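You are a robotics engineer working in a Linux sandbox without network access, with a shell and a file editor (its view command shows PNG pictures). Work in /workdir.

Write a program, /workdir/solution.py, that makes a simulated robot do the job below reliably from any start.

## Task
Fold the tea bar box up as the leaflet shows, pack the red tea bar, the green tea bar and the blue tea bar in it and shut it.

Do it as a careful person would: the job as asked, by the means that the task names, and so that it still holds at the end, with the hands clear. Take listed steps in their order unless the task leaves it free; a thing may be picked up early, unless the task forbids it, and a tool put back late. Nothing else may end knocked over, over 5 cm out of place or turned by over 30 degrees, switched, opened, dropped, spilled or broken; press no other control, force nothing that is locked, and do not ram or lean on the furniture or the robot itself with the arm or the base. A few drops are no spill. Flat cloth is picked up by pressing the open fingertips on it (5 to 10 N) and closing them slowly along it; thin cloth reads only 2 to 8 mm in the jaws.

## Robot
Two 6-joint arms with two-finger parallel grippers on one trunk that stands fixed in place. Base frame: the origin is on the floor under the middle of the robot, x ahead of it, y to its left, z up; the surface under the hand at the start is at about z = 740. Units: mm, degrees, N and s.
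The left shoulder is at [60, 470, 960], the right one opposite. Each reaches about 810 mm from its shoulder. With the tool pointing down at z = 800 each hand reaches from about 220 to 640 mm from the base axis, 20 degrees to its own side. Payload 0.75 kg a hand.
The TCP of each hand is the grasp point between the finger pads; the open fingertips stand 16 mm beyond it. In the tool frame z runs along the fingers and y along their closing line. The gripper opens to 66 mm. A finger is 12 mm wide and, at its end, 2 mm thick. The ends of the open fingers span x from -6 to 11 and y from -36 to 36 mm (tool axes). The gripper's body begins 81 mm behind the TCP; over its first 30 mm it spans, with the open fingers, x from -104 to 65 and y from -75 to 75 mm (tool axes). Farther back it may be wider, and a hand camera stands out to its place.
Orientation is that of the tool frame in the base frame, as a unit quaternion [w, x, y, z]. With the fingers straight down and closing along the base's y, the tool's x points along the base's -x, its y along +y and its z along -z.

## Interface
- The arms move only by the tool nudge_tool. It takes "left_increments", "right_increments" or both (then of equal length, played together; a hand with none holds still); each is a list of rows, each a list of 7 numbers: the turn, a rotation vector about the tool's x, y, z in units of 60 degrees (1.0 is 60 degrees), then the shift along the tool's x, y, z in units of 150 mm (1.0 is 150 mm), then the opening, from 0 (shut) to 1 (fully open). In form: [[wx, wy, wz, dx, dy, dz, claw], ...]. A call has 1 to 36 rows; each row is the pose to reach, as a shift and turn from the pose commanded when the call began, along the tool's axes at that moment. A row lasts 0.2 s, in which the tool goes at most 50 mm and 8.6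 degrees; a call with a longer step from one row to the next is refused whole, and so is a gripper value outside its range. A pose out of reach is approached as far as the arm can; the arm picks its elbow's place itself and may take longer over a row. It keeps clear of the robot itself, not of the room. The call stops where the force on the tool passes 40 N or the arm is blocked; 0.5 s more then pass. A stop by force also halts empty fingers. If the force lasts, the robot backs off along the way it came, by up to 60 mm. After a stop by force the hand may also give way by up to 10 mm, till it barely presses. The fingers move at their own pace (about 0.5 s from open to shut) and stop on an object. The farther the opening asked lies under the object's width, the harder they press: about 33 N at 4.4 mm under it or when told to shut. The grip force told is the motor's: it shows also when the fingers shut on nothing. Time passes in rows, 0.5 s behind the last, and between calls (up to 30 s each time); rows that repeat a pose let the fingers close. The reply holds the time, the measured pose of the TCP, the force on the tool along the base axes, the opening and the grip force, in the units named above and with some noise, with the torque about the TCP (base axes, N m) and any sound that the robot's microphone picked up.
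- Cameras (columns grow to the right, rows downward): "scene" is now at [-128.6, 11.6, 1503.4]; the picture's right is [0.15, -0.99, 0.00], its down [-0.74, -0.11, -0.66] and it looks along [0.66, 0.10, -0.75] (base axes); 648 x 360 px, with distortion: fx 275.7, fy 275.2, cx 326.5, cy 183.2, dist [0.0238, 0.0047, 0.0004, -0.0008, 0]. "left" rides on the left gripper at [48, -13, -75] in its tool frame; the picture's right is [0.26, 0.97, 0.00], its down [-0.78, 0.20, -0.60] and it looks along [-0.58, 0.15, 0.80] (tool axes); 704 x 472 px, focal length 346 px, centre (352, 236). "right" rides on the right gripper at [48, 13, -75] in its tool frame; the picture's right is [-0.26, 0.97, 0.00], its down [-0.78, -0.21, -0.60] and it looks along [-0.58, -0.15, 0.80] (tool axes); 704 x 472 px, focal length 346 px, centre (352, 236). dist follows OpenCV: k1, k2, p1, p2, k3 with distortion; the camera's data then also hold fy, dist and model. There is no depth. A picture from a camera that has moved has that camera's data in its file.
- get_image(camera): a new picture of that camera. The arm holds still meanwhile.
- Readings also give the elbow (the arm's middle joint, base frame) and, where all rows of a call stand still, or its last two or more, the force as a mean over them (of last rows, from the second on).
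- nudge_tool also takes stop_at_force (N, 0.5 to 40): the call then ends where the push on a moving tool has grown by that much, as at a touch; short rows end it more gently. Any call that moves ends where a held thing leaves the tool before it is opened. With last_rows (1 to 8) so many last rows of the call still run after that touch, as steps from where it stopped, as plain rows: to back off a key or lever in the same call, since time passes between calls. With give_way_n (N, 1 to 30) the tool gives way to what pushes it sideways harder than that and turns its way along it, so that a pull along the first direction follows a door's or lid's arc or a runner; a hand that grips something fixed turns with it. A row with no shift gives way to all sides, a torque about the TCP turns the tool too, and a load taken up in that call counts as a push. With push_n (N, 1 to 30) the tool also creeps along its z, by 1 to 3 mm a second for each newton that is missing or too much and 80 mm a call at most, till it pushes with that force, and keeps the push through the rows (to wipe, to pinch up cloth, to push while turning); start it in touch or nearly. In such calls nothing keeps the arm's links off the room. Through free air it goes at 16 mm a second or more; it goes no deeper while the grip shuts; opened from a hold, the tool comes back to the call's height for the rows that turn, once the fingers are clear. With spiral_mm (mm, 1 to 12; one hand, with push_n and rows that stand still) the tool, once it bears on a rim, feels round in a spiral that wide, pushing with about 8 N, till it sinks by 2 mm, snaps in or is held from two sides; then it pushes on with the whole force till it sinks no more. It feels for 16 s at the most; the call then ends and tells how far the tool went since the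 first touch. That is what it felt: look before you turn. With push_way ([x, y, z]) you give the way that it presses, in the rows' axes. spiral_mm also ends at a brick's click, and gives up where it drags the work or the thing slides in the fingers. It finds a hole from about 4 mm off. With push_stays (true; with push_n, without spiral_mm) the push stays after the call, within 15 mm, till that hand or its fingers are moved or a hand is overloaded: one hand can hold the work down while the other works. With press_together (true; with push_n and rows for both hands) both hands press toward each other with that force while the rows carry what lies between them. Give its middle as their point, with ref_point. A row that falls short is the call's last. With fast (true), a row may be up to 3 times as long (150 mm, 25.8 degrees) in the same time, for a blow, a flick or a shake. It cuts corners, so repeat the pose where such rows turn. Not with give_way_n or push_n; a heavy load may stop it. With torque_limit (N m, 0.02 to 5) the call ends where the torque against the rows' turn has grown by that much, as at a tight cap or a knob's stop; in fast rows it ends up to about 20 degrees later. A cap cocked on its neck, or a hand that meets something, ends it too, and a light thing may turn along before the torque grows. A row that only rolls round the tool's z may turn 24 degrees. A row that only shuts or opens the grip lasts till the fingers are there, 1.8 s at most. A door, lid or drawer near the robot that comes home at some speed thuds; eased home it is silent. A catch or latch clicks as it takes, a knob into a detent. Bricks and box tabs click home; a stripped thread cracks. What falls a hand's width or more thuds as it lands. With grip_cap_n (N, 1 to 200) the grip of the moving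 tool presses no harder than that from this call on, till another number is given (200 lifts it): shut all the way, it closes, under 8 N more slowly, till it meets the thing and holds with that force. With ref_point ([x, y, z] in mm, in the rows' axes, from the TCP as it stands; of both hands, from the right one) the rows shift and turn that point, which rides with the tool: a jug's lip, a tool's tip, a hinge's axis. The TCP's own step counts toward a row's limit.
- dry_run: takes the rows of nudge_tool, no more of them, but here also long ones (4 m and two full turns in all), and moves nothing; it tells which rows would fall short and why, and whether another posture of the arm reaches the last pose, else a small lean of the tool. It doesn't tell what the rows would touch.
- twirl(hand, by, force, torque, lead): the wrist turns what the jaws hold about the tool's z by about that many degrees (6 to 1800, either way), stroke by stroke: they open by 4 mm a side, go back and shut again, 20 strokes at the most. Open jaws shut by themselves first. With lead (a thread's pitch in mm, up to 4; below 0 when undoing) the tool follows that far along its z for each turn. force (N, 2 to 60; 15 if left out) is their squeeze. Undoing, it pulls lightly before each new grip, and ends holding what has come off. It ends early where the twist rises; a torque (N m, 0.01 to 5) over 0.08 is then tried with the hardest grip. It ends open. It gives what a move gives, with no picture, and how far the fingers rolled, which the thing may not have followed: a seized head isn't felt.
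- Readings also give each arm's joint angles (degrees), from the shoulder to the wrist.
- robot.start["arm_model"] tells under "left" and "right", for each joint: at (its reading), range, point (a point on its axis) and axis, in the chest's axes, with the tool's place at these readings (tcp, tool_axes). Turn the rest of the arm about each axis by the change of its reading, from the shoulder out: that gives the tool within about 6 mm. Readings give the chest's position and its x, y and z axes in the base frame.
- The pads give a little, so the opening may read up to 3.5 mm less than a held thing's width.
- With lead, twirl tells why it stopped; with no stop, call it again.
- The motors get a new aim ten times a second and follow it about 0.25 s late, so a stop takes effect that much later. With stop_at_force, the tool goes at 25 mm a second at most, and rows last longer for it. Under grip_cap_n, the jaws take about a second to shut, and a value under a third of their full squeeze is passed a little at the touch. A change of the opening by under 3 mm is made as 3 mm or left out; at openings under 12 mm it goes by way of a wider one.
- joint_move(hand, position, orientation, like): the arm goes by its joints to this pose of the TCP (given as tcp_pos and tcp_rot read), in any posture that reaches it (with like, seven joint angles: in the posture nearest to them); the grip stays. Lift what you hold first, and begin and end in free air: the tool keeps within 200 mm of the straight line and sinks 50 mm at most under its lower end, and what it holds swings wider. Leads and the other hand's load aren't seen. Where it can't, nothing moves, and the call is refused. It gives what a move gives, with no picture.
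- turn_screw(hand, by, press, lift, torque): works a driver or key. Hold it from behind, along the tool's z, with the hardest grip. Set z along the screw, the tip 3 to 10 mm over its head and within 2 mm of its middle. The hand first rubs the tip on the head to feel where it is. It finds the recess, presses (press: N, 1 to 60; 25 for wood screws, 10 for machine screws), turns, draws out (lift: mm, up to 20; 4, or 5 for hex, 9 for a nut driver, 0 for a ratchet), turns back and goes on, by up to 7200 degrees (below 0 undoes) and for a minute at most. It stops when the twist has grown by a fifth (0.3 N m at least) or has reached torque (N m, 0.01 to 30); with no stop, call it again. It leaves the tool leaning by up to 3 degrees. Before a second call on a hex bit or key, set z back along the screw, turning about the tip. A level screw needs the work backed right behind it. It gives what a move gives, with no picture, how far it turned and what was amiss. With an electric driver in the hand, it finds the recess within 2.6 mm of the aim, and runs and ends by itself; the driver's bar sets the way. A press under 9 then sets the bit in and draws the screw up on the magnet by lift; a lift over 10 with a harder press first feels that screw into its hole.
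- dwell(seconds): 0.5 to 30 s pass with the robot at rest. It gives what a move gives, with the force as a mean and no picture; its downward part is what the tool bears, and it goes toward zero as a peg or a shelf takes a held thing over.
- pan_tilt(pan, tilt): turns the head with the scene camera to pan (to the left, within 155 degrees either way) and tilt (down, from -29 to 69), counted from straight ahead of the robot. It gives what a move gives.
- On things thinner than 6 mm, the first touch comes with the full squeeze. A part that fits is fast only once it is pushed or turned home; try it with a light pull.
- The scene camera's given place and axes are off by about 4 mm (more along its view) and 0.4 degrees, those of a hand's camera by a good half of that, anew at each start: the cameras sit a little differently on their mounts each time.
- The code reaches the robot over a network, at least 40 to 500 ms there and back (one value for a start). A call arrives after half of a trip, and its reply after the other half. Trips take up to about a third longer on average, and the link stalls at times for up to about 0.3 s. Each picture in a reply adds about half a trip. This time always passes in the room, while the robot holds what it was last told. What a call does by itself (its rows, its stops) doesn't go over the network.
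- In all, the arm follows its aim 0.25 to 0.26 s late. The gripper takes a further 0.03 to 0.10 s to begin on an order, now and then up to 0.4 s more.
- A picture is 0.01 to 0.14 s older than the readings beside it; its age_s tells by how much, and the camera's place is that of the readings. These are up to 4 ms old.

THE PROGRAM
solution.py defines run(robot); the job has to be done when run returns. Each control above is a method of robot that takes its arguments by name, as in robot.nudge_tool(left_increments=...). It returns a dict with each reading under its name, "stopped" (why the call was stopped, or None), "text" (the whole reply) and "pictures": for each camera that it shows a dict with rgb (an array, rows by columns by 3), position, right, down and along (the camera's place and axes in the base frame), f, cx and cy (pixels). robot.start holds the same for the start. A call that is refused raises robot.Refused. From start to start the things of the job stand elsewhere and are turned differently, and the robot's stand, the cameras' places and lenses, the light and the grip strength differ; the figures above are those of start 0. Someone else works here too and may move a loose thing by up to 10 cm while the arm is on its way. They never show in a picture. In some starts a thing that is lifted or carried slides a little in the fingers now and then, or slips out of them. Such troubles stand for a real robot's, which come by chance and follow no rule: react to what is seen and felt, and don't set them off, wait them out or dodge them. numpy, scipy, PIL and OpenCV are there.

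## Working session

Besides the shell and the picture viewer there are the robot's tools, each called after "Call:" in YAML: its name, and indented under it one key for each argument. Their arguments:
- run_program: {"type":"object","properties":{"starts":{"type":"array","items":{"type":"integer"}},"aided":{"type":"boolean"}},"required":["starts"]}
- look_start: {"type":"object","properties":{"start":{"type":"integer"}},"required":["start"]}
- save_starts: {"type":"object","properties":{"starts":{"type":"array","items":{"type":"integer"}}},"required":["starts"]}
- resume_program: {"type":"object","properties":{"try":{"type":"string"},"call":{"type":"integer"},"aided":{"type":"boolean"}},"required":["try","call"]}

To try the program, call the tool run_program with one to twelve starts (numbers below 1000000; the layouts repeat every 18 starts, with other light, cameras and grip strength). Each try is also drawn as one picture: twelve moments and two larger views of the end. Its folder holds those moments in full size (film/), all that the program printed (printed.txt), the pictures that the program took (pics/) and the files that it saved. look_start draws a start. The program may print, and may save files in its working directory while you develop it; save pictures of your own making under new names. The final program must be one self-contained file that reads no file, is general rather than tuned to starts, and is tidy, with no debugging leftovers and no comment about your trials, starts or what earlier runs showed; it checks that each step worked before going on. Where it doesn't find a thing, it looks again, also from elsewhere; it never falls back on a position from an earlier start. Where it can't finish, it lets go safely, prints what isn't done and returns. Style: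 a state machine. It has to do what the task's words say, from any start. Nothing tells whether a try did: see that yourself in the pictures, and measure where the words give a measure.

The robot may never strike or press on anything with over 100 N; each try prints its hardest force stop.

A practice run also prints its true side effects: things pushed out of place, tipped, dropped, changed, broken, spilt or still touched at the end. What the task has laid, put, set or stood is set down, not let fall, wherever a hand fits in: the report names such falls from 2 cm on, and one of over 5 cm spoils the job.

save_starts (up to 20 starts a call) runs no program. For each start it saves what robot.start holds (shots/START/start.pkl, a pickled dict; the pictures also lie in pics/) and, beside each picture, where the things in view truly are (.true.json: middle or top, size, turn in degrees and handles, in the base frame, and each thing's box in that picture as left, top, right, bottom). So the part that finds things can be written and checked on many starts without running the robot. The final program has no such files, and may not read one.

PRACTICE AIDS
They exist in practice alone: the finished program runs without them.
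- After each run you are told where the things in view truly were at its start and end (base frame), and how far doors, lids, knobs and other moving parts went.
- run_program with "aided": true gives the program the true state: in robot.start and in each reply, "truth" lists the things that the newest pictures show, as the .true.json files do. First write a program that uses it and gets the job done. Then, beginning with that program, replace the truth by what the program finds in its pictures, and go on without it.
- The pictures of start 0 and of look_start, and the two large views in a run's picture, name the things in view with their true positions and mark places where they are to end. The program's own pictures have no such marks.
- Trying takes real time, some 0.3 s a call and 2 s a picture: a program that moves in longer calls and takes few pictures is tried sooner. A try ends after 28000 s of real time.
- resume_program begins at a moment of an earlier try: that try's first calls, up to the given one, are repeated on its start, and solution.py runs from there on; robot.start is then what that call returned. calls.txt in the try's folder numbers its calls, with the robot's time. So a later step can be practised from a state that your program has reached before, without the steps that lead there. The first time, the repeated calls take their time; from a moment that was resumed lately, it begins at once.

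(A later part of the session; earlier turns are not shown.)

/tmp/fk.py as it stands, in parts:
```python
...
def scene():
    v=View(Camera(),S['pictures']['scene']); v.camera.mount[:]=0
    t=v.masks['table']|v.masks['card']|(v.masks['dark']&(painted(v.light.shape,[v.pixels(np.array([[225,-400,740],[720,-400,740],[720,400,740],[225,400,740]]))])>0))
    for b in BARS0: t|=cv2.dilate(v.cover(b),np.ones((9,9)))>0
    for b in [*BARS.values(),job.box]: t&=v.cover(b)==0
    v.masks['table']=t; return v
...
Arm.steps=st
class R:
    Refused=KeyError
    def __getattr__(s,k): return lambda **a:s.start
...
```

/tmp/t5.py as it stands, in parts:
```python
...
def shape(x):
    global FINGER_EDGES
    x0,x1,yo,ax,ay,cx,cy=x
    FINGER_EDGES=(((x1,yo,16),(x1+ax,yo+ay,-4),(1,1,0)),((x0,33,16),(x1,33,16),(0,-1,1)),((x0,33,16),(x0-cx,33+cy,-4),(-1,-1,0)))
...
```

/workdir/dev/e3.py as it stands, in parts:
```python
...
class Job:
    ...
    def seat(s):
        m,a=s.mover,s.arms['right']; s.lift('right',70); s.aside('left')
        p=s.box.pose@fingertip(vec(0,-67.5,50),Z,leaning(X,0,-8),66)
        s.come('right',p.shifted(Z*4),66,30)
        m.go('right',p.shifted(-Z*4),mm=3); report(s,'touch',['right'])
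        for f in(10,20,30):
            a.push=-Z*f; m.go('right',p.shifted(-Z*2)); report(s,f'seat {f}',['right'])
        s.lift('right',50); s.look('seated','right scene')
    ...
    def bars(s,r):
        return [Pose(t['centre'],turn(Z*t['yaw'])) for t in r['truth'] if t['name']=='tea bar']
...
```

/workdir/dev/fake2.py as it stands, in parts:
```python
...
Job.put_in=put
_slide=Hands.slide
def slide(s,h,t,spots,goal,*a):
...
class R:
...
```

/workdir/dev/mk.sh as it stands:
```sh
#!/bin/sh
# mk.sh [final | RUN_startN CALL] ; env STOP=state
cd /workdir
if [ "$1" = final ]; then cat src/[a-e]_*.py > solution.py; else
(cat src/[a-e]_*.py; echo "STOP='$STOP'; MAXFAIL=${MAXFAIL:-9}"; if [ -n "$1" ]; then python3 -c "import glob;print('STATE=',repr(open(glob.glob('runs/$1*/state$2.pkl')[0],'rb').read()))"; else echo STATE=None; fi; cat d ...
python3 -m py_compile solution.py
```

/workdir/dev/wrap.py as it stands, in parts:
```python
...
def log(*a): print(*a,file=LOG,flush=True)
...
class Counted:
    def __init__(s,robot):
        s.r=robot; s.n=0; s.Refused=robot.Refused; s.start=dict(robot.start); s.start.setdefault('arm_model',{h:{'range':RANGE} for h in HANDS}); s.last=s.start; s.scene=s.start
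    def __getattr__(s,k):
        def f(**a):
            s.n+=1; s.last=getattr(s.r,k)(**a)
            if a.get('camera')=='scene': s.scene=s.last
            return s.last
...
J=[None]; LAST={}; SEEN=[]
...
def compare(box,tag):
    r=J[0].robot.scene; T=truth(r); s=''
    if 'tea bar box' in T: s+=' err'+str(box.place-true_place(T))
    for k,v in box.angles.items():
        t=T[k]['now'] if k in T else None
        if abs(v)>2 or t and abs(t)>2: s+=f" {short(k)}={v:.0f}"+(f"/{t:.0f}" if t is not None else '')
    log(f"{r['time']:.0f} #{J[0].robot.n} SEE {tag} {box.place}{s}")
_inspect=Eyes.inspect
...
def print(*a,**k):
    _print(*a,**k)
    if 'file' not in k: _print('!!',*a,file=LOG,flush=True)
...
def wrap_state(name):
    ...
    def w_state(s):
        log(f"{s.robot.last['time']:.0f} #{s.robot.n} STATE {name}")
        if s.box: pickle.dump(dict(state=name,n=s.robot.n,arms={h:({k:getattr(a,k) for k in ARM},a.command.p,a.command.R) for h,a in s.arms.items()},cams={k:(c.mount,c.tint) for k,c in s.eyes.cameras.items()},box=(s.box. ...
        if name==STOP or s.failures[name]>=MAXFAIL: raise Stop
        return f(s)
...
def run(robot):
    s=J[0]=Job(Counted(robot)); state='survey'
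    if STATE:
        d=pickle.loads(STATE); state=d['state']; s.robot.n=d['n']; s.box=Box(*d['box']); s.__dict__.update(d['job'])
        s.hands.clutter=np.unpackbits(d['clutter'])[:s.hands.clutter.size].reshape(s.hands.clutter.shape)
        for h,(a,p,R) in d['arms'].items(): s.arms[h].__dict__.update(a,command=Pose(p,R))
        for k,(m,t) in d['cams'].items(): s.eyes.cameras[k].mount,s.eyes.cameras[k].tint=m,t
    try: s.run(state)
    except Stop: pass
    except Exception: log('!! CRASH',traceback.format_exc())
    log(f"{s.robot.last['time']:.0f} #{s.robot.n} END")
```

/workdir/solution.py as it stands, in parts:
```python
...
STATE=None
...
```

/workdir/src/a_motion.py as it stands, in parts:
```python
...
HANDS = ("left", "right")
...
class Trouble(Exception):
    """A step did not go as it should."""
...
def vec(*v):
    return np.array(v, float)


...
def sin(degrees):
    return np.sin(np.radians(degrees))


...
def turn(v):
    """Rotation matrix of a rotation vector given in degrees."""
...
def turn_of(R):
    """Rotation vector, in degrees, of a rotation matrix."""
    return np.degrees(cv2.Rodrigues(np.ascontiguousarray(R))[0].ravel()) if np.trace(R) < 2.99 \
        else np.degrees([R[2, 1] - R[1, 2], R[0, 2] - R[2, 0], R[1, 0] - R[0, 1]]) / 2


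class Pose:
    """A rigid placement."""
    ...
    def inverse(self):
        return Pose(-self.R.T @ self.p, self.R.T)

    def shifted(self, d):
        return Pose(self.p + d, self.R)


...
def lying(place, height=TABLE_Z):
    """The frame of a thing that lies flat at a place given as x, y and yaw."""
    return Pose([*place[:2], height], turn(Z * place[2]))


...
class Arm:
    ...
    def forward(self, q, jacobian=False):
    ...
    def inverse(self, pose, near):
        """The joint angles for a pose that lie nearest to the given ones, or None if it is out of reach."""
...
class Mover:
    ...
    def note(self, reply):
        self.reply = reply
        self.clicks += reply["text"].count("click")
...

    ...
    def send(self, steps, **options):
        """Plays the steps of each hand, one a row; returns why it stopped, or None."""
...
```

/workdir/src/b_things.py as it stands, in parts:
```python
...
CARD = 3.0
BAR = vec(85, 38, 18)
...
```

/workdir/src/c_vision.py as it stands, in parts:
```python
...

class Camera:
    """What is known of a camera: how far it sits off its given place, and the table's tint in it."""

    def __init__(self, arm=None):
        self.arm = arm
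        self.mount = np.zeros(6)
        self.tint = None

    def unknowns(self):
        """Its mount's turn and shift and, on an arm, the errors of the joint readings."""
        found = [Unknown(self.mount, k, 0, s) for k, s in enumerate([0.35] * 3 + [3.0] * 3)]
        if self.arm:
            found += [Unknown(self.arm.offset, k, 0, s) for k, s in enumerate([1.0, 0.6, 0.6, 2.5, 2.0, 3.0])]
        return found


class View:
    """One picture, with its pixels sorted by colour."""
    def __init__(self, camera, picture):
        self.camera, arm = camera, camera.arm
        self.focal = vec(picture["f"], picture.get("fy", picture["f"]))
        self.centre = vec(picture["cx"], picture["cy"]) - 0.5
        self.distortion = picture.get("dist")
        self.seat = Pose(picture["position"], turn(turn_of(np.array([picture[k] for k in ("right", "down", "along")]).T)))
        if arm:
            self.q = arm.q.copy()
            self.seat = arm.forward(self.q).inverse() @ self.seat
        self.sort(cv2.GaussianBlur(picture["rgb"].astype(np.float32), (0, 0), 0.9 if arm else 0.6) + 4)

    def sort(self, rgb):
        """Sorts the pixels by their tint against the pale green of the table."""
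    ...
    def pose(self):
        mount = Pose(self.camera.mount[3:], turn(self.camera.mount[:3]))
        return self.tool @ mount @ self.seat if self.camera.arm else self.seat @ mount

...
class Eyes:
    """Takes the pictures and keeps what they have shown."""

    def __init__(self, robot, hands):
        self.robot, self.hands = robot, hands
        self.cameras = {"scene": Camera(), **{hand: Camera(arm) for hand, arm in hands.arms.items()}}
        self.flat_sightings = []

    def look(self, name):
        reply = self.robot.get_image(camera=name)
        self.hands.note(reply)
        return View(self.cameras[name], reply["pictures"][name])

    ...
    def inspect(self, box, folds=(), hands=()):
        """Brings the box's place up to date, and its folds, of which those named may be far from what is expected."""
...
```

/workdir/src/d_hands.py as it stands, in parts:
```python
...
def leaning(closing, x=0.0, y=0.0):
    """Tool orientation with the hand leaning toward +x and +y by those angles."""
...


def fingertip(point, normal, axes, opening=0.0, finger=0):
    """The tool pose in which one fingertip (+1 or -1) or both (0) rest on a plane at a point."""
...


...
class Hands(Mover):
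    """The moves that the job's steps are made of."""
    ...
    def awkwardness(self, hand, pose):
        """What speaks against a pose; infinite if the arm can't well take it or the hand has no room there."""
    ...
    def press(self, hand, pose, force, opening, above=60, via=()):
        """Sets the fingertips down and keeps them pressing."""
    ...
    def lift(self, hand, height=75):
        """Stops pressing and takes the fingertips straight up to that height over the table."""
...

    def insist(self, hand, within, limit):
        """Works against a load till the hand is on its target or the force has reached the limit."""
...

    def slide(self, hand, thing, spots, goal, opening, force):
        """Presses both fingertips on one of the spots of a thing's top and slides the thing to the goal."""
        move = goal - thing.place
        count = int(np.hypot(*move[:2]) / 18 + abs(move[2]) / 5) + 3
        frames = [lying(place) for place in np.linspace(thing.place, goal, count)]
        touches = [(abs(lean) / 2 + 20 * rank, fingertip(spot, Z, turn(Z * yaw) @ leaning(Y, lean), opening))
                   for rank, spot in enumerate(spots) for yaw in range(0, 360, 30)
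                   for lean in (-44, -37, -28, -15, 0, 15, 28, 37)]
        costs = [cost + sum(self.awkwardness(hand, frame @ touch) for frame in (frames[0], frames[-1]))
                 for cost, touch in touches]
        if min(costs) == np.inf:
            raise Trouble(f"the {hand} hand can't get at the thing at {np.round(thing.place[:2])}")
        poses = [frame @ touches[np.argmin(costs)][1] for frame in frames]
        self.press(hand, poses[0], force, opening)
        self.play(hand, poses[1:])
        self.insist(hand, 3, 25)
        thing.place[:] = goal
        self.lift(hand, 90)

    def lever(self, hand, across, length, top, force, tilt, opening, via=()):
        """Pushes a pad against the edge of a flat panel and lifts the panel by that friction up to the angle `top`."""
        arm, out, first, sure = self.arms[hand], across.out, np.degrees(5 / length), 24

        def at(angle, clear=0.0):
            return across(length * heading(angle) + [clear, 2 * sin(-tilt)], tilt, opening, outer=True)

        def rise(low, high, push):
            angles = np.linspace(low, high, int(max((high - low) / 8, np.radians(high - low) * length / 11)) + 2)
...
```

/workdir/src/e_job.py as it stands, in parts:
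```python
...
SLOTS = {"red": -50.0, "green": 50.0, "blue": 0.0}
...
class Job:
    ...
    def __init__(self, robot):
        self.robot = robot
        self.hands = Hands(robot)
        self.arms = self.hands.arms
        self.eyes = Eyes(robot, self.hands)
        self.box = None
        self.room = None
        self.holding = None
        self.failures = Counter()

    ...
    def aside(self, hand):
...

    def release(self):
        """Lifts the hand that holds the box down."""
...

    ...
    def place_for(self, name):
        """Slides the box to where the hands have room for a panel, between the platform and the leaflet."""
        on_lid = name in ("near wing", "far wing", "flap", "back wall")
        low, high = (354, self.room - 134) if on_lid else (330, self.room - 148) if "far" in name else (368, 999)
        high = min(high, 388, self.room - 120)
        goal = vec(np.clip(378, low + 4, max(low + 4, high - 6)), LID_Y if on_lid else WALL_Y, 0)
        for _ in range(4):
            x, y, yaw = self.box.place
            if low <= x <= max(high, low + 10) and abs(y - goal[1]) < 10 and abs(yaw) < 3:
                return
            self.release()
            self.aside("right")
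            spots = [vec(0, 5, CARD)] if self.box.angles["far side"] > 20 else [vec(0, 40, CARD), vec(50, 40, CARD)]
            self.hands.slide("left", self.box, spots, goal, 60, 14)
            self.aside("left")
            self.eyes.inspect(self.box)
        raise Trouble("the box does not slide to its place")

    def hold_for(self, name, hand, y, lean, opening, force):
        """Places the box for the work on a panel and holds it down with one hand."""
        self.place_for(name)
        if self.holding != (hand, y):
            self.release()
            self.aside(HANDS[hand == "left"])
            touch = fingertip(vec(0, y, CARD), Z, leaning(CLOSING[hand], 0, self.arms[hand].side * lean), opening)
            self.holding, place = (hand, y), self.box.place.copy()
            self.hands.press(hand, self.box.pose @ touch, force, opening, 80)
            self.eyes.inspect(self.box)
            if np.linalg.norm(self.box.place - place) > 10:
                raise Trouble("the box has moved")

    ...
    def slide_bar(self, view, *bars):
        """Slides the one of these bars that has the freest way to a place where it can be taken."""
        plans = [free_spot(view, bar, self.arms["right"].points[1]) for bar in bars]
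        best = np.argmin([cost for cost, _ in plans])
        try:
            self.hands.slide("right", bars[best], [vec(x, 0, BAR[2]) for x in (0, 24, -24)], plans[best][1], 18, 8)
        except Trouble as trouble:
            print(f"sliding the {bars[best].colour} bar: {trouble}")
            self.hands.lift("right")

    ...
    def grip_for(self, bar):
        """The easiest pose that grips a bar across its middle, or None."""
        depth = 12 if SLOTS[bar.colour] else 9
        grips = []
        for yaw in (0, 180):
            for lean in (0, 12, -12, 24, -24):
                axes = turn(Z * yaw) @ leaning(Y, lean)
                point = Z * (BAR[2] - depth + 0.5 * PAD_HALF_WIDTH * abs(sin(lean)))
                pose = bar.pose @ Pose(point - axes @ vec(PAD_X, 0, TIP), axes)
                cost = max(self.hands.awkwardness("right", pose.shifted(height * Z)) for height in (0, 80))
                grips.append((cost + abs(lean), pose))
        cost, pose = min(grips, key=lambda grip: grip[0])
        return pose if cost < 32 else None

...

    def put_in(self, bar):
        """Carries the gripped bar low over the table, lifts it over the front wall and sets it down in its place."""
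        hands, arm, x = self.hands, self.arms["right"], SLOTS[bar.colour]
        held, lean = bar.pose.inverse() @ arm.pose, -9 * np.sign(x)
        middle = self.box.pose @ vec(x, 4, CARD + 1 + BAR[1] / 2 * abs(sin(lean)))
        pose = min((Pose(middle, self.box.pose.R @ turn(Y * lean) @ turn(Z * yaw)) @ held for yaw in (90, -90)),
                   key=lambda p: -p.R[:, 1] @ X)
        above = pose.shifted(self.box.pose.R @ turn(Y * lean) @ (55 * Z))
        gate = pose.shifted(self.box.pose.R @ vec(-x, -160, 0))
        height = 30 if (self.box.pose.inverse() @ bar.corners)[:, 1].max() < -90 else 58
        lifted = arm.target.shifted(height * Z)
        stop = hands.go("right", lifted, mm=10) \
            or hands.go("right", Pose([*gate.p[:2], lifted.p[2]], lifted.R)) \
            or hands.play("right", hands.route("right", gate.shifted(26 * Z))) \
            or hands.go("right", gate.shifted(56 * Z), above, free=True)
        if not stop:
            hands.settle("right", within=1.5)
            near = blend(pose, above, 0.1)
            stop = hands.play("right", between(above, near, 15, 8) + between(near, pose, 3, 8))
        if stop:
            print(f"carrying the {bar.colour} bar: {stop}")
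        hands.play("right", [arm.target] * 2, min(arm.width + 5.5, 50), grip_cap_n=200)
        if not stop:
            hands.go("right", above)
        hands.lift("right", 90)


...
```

```bash
cd /workdir; cat start0/pics/000_left.json; python3 - <<'E'
p='src/c_vision.py'; s=open(p).read()
s=s.replace('''    def __init__(self, arm=None):
        self.arm = arm
        self.mount''','''    def __init__(self, picture, arm=None):
        self.arm = arm
        self.seat = arm and arm.forward(arm.q).inverse() @ given_pose(picture)
        self.mount''')
s=s.replace('''class Camera:
''','''def given_pose(picture):
    """Where a picture's data say that its camera was."""
    return Pose(picture["position"], turn(turn_of(np.array([picture[k] for k in ("right", "down", "along")]).T)))


class Camera:
''')
a=s.index('        self.seat = Pose(picture["position"]'); b=s.index('        self.sort(cv2.Gauss')
s=s[:a]+'''        self.given = given_pose(picture)
        self.q = arm and arm.inverse(self.given @ camera.seat.inverse(), arm.q)
'''+s[b:]
s=s.replace("return self.tool @ mount @ self.seat if self.camera.arm else self.seat @ mount","return self.tool @ mount @ self.camera.seat if self.camera.arm else self.given @ mount")
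s=s.replace('''        self.robot, self.hands = robot, hands
        self.cameras = {"scene": Camera(), **{hand: Camera(arm) for hand, arm in hands.arms.items()}}
''','''        self.robot = robot
        self.cameras = {name: Camera(robot.start["pictures"][name], arms.get(name)) for name in ("scene", *HANDS)}
''').replace("def __init__(self, robot, hands):\n        self.robot = robot\n        self.cameras","def __init__(self, robot, arms):\n        self.robot = robot\n        self.cameras")
s=s.replace('''        reply = self.robot.get_image(camera=name)
        self.hands.note(reply)
        return View(self.cameras[name], reply["pictures"][name])''','''        return View(self.cameras[name], self.robot.get_image(camera=name)["pictures"][name])''')
open(p,'w').write(s)
p='src/e_job.py'; s=open(p).read()
s=s.replace("Eyes(robot, self.hands)","Eyes(robot, self.arms)")
open(p,'w').write(s)
p='dev/wrap.py'; s=open(p).read()
s=s.replace("s.n+=1; s.last=getattr(s.r,k)(**a)\n","s.n+=1; t=s.last.get('time',0); s.last=getattr(s.r,k)(**a); s.last.setdefault('time',t)\n")
s=s.replace("s.last=s.start; s.scene=s.start","s.last=s.start; s.scene=s.start\n        if STATE:\n            d=pickle.loads(STATE); s.start={**d['reading'],**s.start,'pictures':dict.fromkeys(('scene',*HANDS),dict(position=[0,0,0],right=X,down=Y,along=Z))}; s.last=s.scene=s.start")
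s=s.replace("cams={k:(c.mount,c.tint) for","reading={k:v for k,v in s.hands.reply.items() if k not in('pictures','truth')},cams={k:(c.mount,c.tint,c.seat and (c.seat.p,c.seat.R)) for")
s=s.replace("for k,(m,t) in d['cams'].items(): s.eyes.cameras[k].mount,s.eyes.cameras[k].tint=m,t","for k,(m,t,e) in d['cams'].items(): c=s.eyes.cameras[k]; c.mount,c.tint,c.seat=m,t,e and Pose(*e)")
open(p,'w').write(s)
p='dev/fake2.py'; s=open(p).read()
s=s.replace("Camera()","Camera(None)")
open(p,'w').write(s)
E
grep -n "Camera(" dev/lib.py /tmp/t3.py /tmp/t7.py;  sed 's/^class R:/import traceback\n_st=Arm.steps\ndef st(s,*a,**k):\n    try: return _st(s,*a,**k)\n    except Trouble:\n        print(where(), s.aim, *[ (p.p, s.inverse(p,s.aim)) for p in a[0]][:12],sep="\\n"); sys.exit()\nArm.steps=st\nclass R:/' dev/fake2.py > /tmp/fk.py; python3 /tmp/fk.py all 0
```

```text
{"position": [232.0, 65.1, 1136.8], "right": [-0.2512, 0.9677, 0.023], "down": [0.7834, 0.1893, 0.592], "along": [0.5685, 0.1667, -0.8056], "f": 346.3, "cx": 352.0, "cy": 236.0, "age_s": 0.018}/tmp/t3.py:4:    s,T=shot(n); t0=time.time(); v=View(Camera(),s['pictures']['scene'])
/tmp/t7.py:8:        arms={h:Arm(s,h) for h in HANDS}; cams={h:Camera(arms[h]) for h in HANDS}; V={h:[] for h in HANDS}
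/tmp/t7.py:19:        head=Camera(); sv=View(head,s['pictures']['scene']); b=Box([400,0,0]); search(sv,b,range(-60,61,4)); adjust([(sv,b)],place_unknowns(b),(12,6))
== 0 pack/put/put_in
[ 48.  38.  89. -17.  72. 146.]
(array([ 378., -202.,  826.]), array([ 48.,  35.,  88., -16.,  76., 144.]))
(array([ 378., -175.,  826.]), array([ 50.,  38.,  82., -16.,  79., 145.]))
(array([ 378., -148.,  826.]), array([ 52.,  42.,  75., -15.,  83., 146.]))
(array([ 378., -122.,  825.]), array([ 53.,  46.,  67., -14.,  87., 147.]))
(array([378., -95., 825.]), array([ 55.,  51.,  57., -13.,  92., 147.]))
(array([378., -68., 825.]), array([ 57.,  57.,  45., -13.,  98., 147.]))
(array([378., -42., 825.]), None)
```

```bash
cd /workdir; python3 - <<'E'
p='src/e_job.py'; s=open(p).read()
s=s.replace('''                cost = max(self.hands.awkwardness("right", pose.shifted(height * Z)) for height in (0, 80))
''','''                stations = pose, pose.shifted(80 * Z), self.set_down_pose(bar, pose).shifted(56 * Z)
                cost = max(self.hands.awkwardness("right", station) for station in stations)
''')
a=s.index('    def put_in(self, bar):'); b=s.index('        gate = pose.shifted(')
s=s[:a]+'''    def set_down_pose(self, bar, grip):
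        """The pose that holds a bar so gripped just over its place; beside a side, the hand leans away from it."""
        x, held = SLOTS[bar.colour], bar.pose.inverse() @ grip
        lean = -9 * np.sign(x)
        middle = vec(x, 4, CARD + 1 + BAR[1] / 2 * abs(sin(lean)))
        poses = [self.box.pose @ Pose(middle, turn(Y * lean) @ turn(Z * yaw)) @ held for yaw in (90, -90)]
        return max(poses, key=lambda pose: pose.R[:, 1] @ X)

    def put_in(self, bar):
        """Carries the gripped bar low over the table, lifts it over the front wall and sets it down in its place."""
        hands, arm, x = self.hands, self.arms["right"], SLOTS[bar.colour]
        pose = self.set_down_pose(bar, arm.pose)
        above = pose.shifted(self.box.pose.R @ turn(-9 * np.sign(x) * Y) @ (55 * Z))
'''+s[b:]
open(p,'w').write(s)
E
(python3 dev/fake2.py all 0 5 > /tmp/f1.txt 2>&1 & python3 dev/fake2.py all 17 9 > /tmp/f2.txt 2>&1; wait); cat /tmp/f1.txt /tmp/f2.txt | grep -v -E "roll_front|flap/fold_up|raise_back|tuck_lid" | cut -c1-300; STOP=front_ears MAXFAIL=2 dev/mk.sh
```

```text
== 0 The box is folded, packed and shut.
 room 700.0 [210, 1629] card[400.  58.]>[378.  52.] card[378.  52.]>[378. -50.] blue[ 632. -202.]>[ 548. -228.]
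== 5 The box is folded, packed and shut.
 room 604.0 [210, 1623] card[411.  59.]>[378.  52.] card[378.  52.]>[378. -50.] blue[ 623. -276.]>[ 572. -284.]
== 17 The box is folded, packed and shut.
 room 572.0 [220, 1721] green[ 474. -131.]>[ 476. -244.] red[378. -71.]>[ 380. -244.] card[327. 184.]>[378.  52.] card[378.  52.]>[378. -50.] blue[587. -91.]>[ 548. -244.]
== 9 The box is folded, packed and shut.
 room 620.0 [220, 1726] green[ 435. -117.]>[ 436. -244.] red[278. -90.]>[ 300. -236.] blue[ 584. -169.]>[ 556. -252.] card[405. 156.]>[378.  52.] card[378.  52.]>[378. -50.]
```

Call:
run_program:
  starts: [13]
  aided: true

```text
start 13: the program ran to its end; ended at 238 s after 132 calls; force stops 0; side effects: none; picture: runs/058_start13/film.png
truly, at the start (base frame, mm): tea bar box middle [267.0, 55.0, 741.0], turned 34.0 degrees; tea bar middle [339.0, -284.0, 749.0], turned 172.0 degrees; tea bar box inside top [266.0, 57.0, 743.0], turned 34.0 degrees; tea bar middle [337.0, -198.0, 749.0], turned -144.0 degrees; tea bar middle [488.0, -203.0, 749.0], turned 143.0 degrees; tea bar box right front ear middle [411.0, 35.0, 741.0], turned to -0.0 degrees (shut 90.0, open 0.0); tea bar box right side middle [358.0, 116.0, 741.0], turned to 0.0 degrees (shut 90.0, open 0.0); tea bar box front wall middle [319.0, -23.0, 741.0], turned to -0.0 degrees (shut 90.0, open 0.0); tea bar box wall top middle [334.0, -45.0, 741.0], turned to -0.0 degrees (shut 90.0, open 0.0); tea bar box inner wall middle [348.0, -66.0, 741.0], turned to 0.0 degrees (shut 90.0, open 0.0); tea bar box right back ear middle [306.0, 194.0, 741.0], turned to 0.0 degrees (shut 90.0, open 0.0); tea bar box back wall middle [215.0, 134.0, 741.0], turned to -0.0 degrees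 (shut 90.0, open 0.0); tea bar box left front ear middle [230.0, -86.0, 741.0], turned to -0.0 degrees (shut 90.0, open 0.0); leaflet middle [616.0, 200.0, 873.0], turned -97.0 degrees; tea bar box right lid wing middle [246.0, 265.0, 741.0], turned to 0.0 degrees (shut 90.0, open 0.0); tea bar box lid middle [165.0, 208.0, 741.0], turned to -0.0 degrees (shut 90.0, open 0.0)
truly, at the end (base frame, mm): tea bar box middle [363.0, 51.0, 742.0], turned 23.0 degrees; tea bar middle [342.0, -290.0, 749.0], turned 178.0 degrees; tea bar box inside top [363.0, 53.0, 743.0], turned 23.0 degrees; tea bar middle [298.0, -247.0, 749.0], turned -144.0 degrees; tea bar middle [490.0, -242.0, 749.0], turned 144.0 degrees; tea bar box lid flap middle [259.0, 298.0, 741.0], turned to 0.0 degrees (shut 90.0, open 0.0); tea bar box right lid wing middle [382.0, 261.0, 742.0], turned to 0.0 degrees (shut 90.0, open 0.0); tea bar box lid middle [292.0, 220.0, 742.0], turned to -0.0 degrees (shut 90.0, open 0.0); tea bar box left lid wing middle [200.0, 184.0, 742.0], turned to 0.0 degrees (shut 90.0, open 0.0); tea bar box right back ear middle [427.0, 180.0, 742.0], turned to 0.0 degrees (shut 90.0, open 0.0); tea bar box left front ear middle [300.0, -80.0, 742.0], turned to 0.0 degrees (shut 90.0, open 0.0); tea bar box back wall middle [326.0, 138.0, 742.0], turned to 0.0 degrees (shut 90.0, open 0.0); tea bar box inner wall middle [420.0, -83.0, 742.0], turned to -0.0 degrees (shut 90.0, open 0.0); tea bar box wall top middle [410.0, -59.0, 742.0], turned to -0.0 degrees (shut 90.0, open 0.0); tea bar box left back ear middle [226.0, 95.0, 742.0], turned to 0.1 degrees (shut 90.0, open 0.0); tea bar box front wall middle [400.0, -35.0, 742.0], turned to 0.0 degrees (shut 90.0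, open 0.0)
truly, parts that move: tea bar box right front ear turns from 90 (shut) to 0 (open) degrees: -0 at the start, -0 to 0.7 on the way, 0.5 at the end; tea bar box right side turns from 90 (shut) to 0 (open) degrees: 0 at the start, 0 to 0.1 on the way, 0.1 at the end; tea bar box front wall turns from 90 (shut) to 0 (open) degrees: -0 at the start, -0 to -0 on the way, 0 at the end; tea bar box wall top turns from 90 (shut) to 0 (open) degrees: -0 at the start, -0 to -0 on the way, -0 at the end; tea bar box inner wall turns from 90 (shut) to 0 (open) degrees: 0 at the start, 0 to 0 on the way, -0 at the end; tea bar box right back ear turns from 90 (shut) to 0 (open) degrees: 0 at the start, 0 to 0 on the way, 0 at the end; tea bar box back wall turns from 90 (shut) to 0 (open) degrees: -0 at the start, -0 to -0 on the way, 0 at the end; tea bar box left front ear turns from 90 (shut) to 0 (open) degrees: -0 at the start, -0 to -0 on the way, 0 at the end
place_blank: the box does not slide to its place
place_blank: the box does not slide to its place
```

```bash
cd /workdir; cut -c1-190 runs/058_start13/log.txt | head -95
```

```text
0 #0 STATE survey
11 #5 survey/travel L(209,187,173) e(0,1,-1) F(-2,2,-1) w66 | box(267,55,741,34,0) bar(339,-284,749,172,0) bar(337,-198,749,-144,0) bar(488,-203,749,143,0) 
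14 #7 survey/travel L(94,104,152) e(-1,-2,-2) F(-1,2,0) w66 | 
17 #9 survey/travel L(82,51,155) e(-1,-2,1) F(0,3,0) w66 | 
20 #11 survey/park/travel L(209,269,223) e(3,-3,-1) F(0,-2,1) w66 | 
24 #12 survey/travel R(-68,-230,171) e(2,-1,-3) F(-2,-1,0) w66 | 
27 #14 survey/travel R(-31,-114,156) e(-3,-1,2) F(-4,-2,0) w66 | 
30 #16 survey/travel R(27,-89,154) e(3,-1,0) F(-5,-2,-1) w66 | 
34 #18 survey/park/travel R(-201,-356,215) e(2,0,1) F(2,0,1) w66 | 
6 #18 SEE calibrate [262.5  56.8  33.7] err[-4.6  1.6 -0.2]
  CAL scene  [ 0.1  0.  -0.   0.2 -0.4  0. ] [(112, 112, 0.01)]
  CAL left [ 0.2  0.   0.2 -0.4  1.1  0.6] [-0.   0.  -0.1 -1.4  0.9  0.3] [(141, 142, 0.04), (47, 47, 0.19), (53, 55, 0.15)]
  CAL right [-0.2  0.  -0.   1.7  1.   3.4] [ 0.  -0.1  0.1 -0.8 -0.3 -1.5] [(129, 130, 0.05), (59, 59, 0.02), (58, 58, 0.08)]
34 #18 STATE clear_table
  BAR red (337,-280,172) in box (-125,-322,0) err(-2,4,0)
  BAR green (331,-194,37) in box (-82,-246,0) err(-6,4,1)
  BAR blue (484,-202,143) in box (41,-338,0) err(-4,1,0)
39 #20 slide/press/approach R(42,-337,23) e(-1,2,0) F(1,0,0) w18 | 
40 #21 press/approach/settle R(43,-337,24) e(0,2,1) F(-4,0,1) w18 | 
42 #22 press/approach/settle R(43,-340,22) e(0,-1,-1) F(3,0,-1) w18 | 
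44 #23 slide_bar/slide/press R(42,-340,18) e(-1,0,0) F(-2,-1,9) w18 | 
46 #24 clear_table/slide_bar/slide R(23,-365,18) e(3,9,0) F(4,3,12) w18 | bar(487,-233,749,144,0) 
47 #25 slide_bar/slide/insist R(20,-373,17) e(0,2,-1) F(2,3,11) w18 | bar(490,-241,749,143,0) 
49 #26 slide_bar/slide/lift R(19,-375,91) e(0,0,1) F(0,0,-2) w18 | 
51 #27 clear_table/park/travel R(-202,-355,215) e(1,-1,1) F(3,-1,0) w66 | 
  BAR red (335,-280,173) in box (-126,-320,0) err(-4,4,1)
  BAR green (331,-194,37) in box (-82,-246,0) err(-6,4,1)
  BAR blue (486,-240,143) in box (21,-371,0) err(-4,2,-1)
56 #29 slide/press/approach R(-81,-247,22) e(-1,0,-1) F(1,-1,0) w18 | 
57 #30 press/approach/settle R(-80,-247,23) e(0,0,0) F(2,1,-2) w18 | 
59 #31 slide_bar/slide/press R(-81,-248,18) e(-1,0,0) F(-3,-1,12) w18 | 
61 #32 clear_table/slide_bar/slide R(-135,-266,18) e(5,2,0) F(5,2,10) w18 | bar(341,-289,749,176,0) bar(302,-242,749,-144,0) 
63 #33 slide_bar/slide/insist R(-137,-267,18) e(3,1,0) F(4,2,9) w18 | 
64 #34 slide_bar/slide/insist R(-139,-268,18) e(1,0,0) F(5,1,9) w18 | bar(299,-246,749,-144,0) 
66 #35 slide_bar/slide/lift R(-137,-268,90) e(3,0,0) F(-1,0,-2) w18 | 
68 #36 clear_table/park/travel R(-202,-354,214) e(0,0,0) F(1,0,-2) w66 | 
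  BAR red (333,-285,177) in box (-131,-323,0) err(-9,5,-1)
  BAR green (293,-242,36) in box (-141,-266,0) err(-5,5,0)
  BAR blue (486,-241,144) in box (21,-372,0) err(-4,1,0)
68 #37 STATE place_blank
68 #38 SEE place_blank [262.4  56.8  33.6] err[-4.6  1.6 -0.2]
73 #39 place_for/aside/travel R(-1,-236,130) e(-1,1,-4) F(-3,-1,1) w66 | 
76 #40 slide/press/approach L(-1,41,9) e(-4,1,0) F(1,-1,0) w60 | 
78 #41 press/approach/settle L(2,41,9) e(0,1,0) F(0,3,2) w60 | 
80 #42 place_for/slide/press L(3,38,3) e(1,-2,0) F(0,0,10) w60 | 
83 #43 place_blank/place_for/slide L(80,-18,3) e(-15,2,-1) F(-4,7,14) w60 | box(338,47,741,26,0) 
84 #44 place_for/slide/insist L(82,-19,3) e(-12,1,-1) F(-6,5,15) w60 | box(340,48,741,26,0) 
86 #45 place_for/slide/insist L(93,-21,3) e(-2,-1,-1) F(-6,2,16) w60 | box(347,51,741,25,0) 
88 #46 place_for/slide/lift L(2,40,90) e(-1,0,0) F(-1,0,-1) w60 | box(349,52,742,25,0) 
90 #47 place_for/aside/travel L(2,287,154) e(2,0,0) F(1,-2,-1) w60 | 
90 #48 SEE place_blank/place_for [343.9  52.3  24.3] err[-4.6  0.8 -1.1]
94 #49 slide/press/approach L(2,41,7) e(0,2,-1) F(1,0,1) w60 | 
95 #50 press/approach/settle L(2,39,8) e(0,0,0) F(0,2,0) w60 | 
98 #51 place_for/slide/press L(3,38,3) e(0,0,0) F(1,-1,14) w60 | 
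100 #52 place_blank/place_for/slide L(12,33,3) e(-12,1,0) F(-5,5,14) w60 | box(352,50,741,24,0) 
101 #53 place_for/slide/insist L(14,32,3) e(-10,0,0) F(-6,6,19) w60 | box(354,50,741,24,0) 
102 #54 place_for/slide/insist L(20,29,3) e(-4,-2,0) F(-7,3,17) w60 | box(359,49,741,24,0) 
104 #55 place_for/slide/insist L(20,29,3) e(-3,-2,0) F(-6,1,17) w59 | 
106 #56 place_for/slide/lift L(1,37,89) e(-1,-1,-1) F(0,1,-1) w60 | 
108 #57 place_for/aside/travel L(5,288,156) e(5,1,2) F(2,-1,0) w60 | 
108 #58 SEE place_blank/place_for [355.5  51.9  23.9] err[-3.8  2.3  0.2]
112 #59 slide/press/approach L(1,42,7) e(-2,2,-1) F(1,-1,2) w60 | 
114 #60 press/approach/settle L(1,40,9) e(-1,0,1) F(0,2,0) w60 | 
115 #61 press/approach/settle L(1,41,7) e(-1,1,-1) F(0,-1,0) w60 | 
116 #62 press/approach/settle L(1,40,7) e(-1,0,-1) F(0,1,0) w60 | 
117 #63 press/approach/settle L(4,40,8) e(1,0,0) F(-1,1,-0) w60 | 
119 #64 place_for/slide/press L(4,40,3) e(2,0,0) F(0,0,16) w60 | 
121 #65 place_blank/place_for/slide L(12,39,3) e(-1,1,0) F(-1,1,12) w60 | 
123 #66 place_for/slide/lift L(3,42,89) e(1,2,-1) F(1,-1,-1) w60 | 
126 #67 place_for/aside/travel L(3,290,154) e(3,3,0) F(2,-1,-1) w60 | 
126 #68 SEE place_blank/place_for [355.4  51.9  23.8] err[-3.9  2.2  0.2]
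130 #69 slide/press/approach L(5,40,9) e(3,0,1) F(1,0,1) w60 | 
131 #70 press/approach/settle L(3,40,8) e(1,0,0) F(0,-1,-1) w60 | 
133 #71 place_for/slide/press L(2,41,3) e(0,1,0) F(0,3,14) w60 | 
136 #72 place_blank/place_for/slide L(10,38,3) e(-3,0,0) F(-1,4,13) w60 | 
137 #73 place_for/slide/insist L(10,37,3) e(-3,-1,0) F(-1,1,16) w60 | 
138 #74 place_for/slide/insist L(10,37,3) e(-3,-1,0) F(-2,-1,16) w60 | 
139 #75 place_for/slide/insist L(10,37,3) e(-3,-1,0) F(-3,-2,15) w60 | 
141 #76 place_for/slide/lift L(2,40,90) e(0,0,0) F(-2,0,-1) w60 | 
144 #77 place_for/aside/travel L(-1,283,157) e(-1,-4,3) F(2,-1,-1) w60 | 
144 #78 SEE place_blank/place_for [355.7  51.9  23.8] err[-3.9  2.3  0.4]
!! place_blank: the box does not slide to its place
146 #79 let_go L(107,260,159) e(-1,-1,1) F(0,0,-2) w66 | 
148 #80 let_go R(-41,-188,130) e(2,0,0) F(-2,-1,0) w66 | 
149 #81 let_go/park/travel L(68,351,225) e(-3,2,1) F(1,-1,0) w66 | 
152 #82 let_go/park/travel R(-219,-340,216) e(3,1,2) F(2,0,0) w66 | 
152 #82 STATE place_blank
152 #83 SEE place_blank [355.4  51.9  23.8] err[-4.3  2.2  0.4]
155 #84 place_for/aside/travel R(1,-240,133) e(1,-3,-1) F(-4,-1,-1) w66 | 
159 #85 slide/press/approach L(2,38,10) e(0,-2,2) F(-1,0,0) w60 | 
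160 #86 press/approach/settle L(4,39,9) e(2,-1,1) F(0,-1,1) w60 | 
161 #87 press/approach/settle L(3,41,7) e(0,1,-1) F(0,1,1) w60 | 
162 #88 press/approach/settle L(2,41,7) e(0,1,-1) F(0,0,-0) w60 | 
163 #89 press/approach/settle L(1,41,7) e(-1,1,-1) F(0,1,0) w60 | 
165 #90 place_for/slide/press L(2,39,3) e(0,-1,0) F(-1,0,13) w60 | 
```

```bash
cd /workdir; python3 - <<'E'
p='src/d_hands.py'; s=open(p).read()
a=s.index('    def slide(self, hand, thing'); b=s.index('    def lever(')
s=s[:a]+'''    def drag_path(self, hand, thing, spots, goal, opening):
        """The easiest path on which both fingertips rest on one of the spots of a thing till it is at the goal, or None."""
        move = goal - thing.place
        frames = [lying(p) for p in np.linspace(thing.place, goal, int(np.hypot(*move[:2]) / 18 + abs(move[2]) / 4) + 3)]
        touches = [(abs(lean) / 2 + 20 * rank, fingertip(spot, Z, turn(Z * yaw) @ leaning(Y, lean), opening))
                   for rank, spot in enumerate(spots) for yaw in range(0, 360, 30)
                   for lean in (-44, -37, -28, -15, 0, 15, 28, 37)]
        costs = [cost + sum(self.awkwardness(hand, frame @ touch) for frame in (frames[0], frames[-1]))
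                 for cost, touch in touches]
        return [frame @ touches[np.argmin(costs)][1] for frame in frames] if min(costs) < np.inf else None

    def drag(self, paths, opening, force):
        """Presses the hands down at the start of their paths and slides what lies under them along."""
        steps = {}
        for hand, path in paths.items():
            if path is None:
                raise Trouble(f"the {hand} hand can't get at the thing")
            self.press(hand, path[0], force, opening)
        for hand, path in paths.items():
            arm, way = self.arms[hand], path[-1].p - path[0].p
            friction = 0.25 * force * way / max(np.linalg.norm(way), 20)
            steps[hand] = arm.steps(path[1:], [opening] * len(path), [arm.push + friction] * len(path))
        self.send(steps)
        for hand in paths:
            self.insist(hand, 4, 25)
        for hand in paths:
            self.lift(hand, 90)

'''+s[b:]
open(p,'w').write(s)
p='src/e_job.py'; s=open(p).read()
a=s.index('            if low <= x <= max(high'); b=s.index('        raise Trouble("the box does not slide')
s=s[:a]+'''            if low <= x <= max(high, low + 10) and abs(y - goal[1]) < 12 and abs(yaw) < 5:
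                return
            self.slide_box(goal)
            self.eyes.inspect(self.box)
'''+s[b:]
s=s.replace('''    def hold_for(self''','''    def slide_box(self, goal):
        """Turning the box takes both hands; one is enough to shift it, or to bring it within reach of both."""
        def path(hand, *spots):
            return self.hands.drag_path(hand, self.box, [vec(x, y, CARD) for x, y in spots], goal, 60)

        self.release()
        flat = self.box.angles["front wall"] < 20
        paths = {"left": path("left", (0, 183)), "right": path("right", (0, -95 if flat else -15))}
        if abs(self.box.place[2]) < 4 or None in paths.values():
            goal = vec(*goal[:2], self.box.place[2])
            paths = {"left": path("left", (0, 40), (50, 40)) if flat else path("left", (0, 5))}
        for hand in HANDS:
            self.aside(hand)
        self.hands.drag(paths, 60, 14 if len(paths) == 1 else 11)
        self.box.place[:] = goal
        for hand in paths:
            self.aside(hand)

    def hold_for(self''')
a=s.index('        try:\n            self.hands.slide("right"'); b=s.index('        except Trouble as trouble:\n            print(f"sliding')
s=s[:a]+'''        spots = [vec(x, 0, BAR[2]) for x in (0, 24, -24)]
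        try:
            self.hands.drag({"right": self.hands.drag_path("right", bars[best], spots, plans[best][1], 18)}, 18, 8)
'''+s[b:]
open(p,'w').write(s)
p='dev/fake2.py'; s=open(p).read()
a=s.index('_slide=Hands.slide'); b=s.index('class R:')
s=s[:a]+'''_dp=Hands.drag_path; DP=[0]
def dp(s,h,t,spots,goal,o):
    DP[0]=t,goal; return _dp(s,h,t,spots,goal,o)
Hands.drag_path=dp
_slide=Hands.drag
def slide(s,paths,*a):
    t,goal=DP[0]; p=t.place.copy(); _slide(s,paths,*a); t.place[:]=goal; N.append(f'{t.colour}{len(paths)}{p}>{goal}')
    if t.colour!='card':
        for o in BARS.values():
            if o is not t:
                d=min(cKDTree(o.pose@o.shape.points).query(lying(q)@t.shape.points)[0].min() for q in np.linspace(p,goal,20))
                if d<22: N.append(f'(gap {d:.0f})')
Hands.drag=slide
'''+s[b:]
open(p,'w').write(s)
p='dev/wrap.py'; s=open(p).read()
s=s.replace('''    log(f"{r['time']:.0f} #{J[0].robot.n} SEE''','''    log(f"{J[0].robot.last['time']:.0f} #{J[0].robot.n} SEE''')
open(p,'w').write(s)
E
(python3 dev/fake2.py front_ears 0 1 2 3 4 5 6 7 8 > /tmp/f1.txt 2>&1 & python3 dev/fake2.py front_ears 9 10 11 12 13 14 15 16 17 > /tmp/f2.txt 2>&1; wait); cat /tmp/f1.txt /tmp/f2.txt | sed -E 's/(red|green|blue)1\[[^]]*\]>\[[^]]*\]//g; s/The box is.*//' | tr -s ' ' | cut -c1-300
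```

```text
== 0 
 room 700.0 [52, 403] card2[400. 58. -9.]>[378. 52. 0.]
== 1 
 room 588.0 [61, 480] (gap 18) card2[388. 113. 14.]>[378. 52. 0.]
== 2 
 room 648.0 [62, 481] card2[389. 95. -15.]>[378. 52. 0.]
== 3 
 room 584.0 [67, 543] card2[415. 97. -14.]>[378. 52. 0.]
== 4 
 room 560.0 [57, 439] card2[404. 11. -6.]>[378. 52. 0.]
== 5 
 room 604.0 [52, 414] card2[411. 59. 30.]>[378. 52. 0.]
== 6 
 room 560.0 [61, 484] card2[389. 88. 19.]>[378. 52. 0.]
== 7 
 room 540.0 [62, 493] card2[277. 56. 9.]>[378. 52. 0.]
== 8 
 room 692.0 [67, 544] card1[472. 231. 12.]>[378. 52. 12.] card2[378. 52. 12.]>[378. 52. 0.]
== 9 
 room 620.0 [63, 511] card1[405. 156. -2.]>[378. 52. -2.]
== 10 
 room 620.0 [62, 493] card2[414. 146. -15.]>[378. 52. 0.]
== 11 
 room 700.0 [62, 493] card2[436. 105. -10.]>[378. 52. 0.]
== 12 
 room 568.0 [58, 470] (gap 5) card1[347. 116. -2.]>[378. 52. -2.]
== 13 
 room 504.0 [78, 624] (gap 2) card1[267. 55. 34.]>[350. 52. 34.] card2[350. 52. 34.]>[350. 52. 0.] card1[350. 52. 0.]>[378. 52. 0.]
== 14 
 room 640.0 [66, 535] card2[354. 104. 27.]>[378. 52. 0.]
== 15 
 room 620.0 [62, 510] card1[292. 172. 2.]>[378. 52. 2.]
== 16 
 room 592.0 [66, 538] card2[370. 164. 16.]>[378. 52. 0.]
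== 17 
 room 572.0 [62, 506] card2[327. 184. 22.]>[378. 52. 0.]
```

```bash
cd /workdir; MAXFAIL=2 dev/mk.sh
```

```text
(no output)
```

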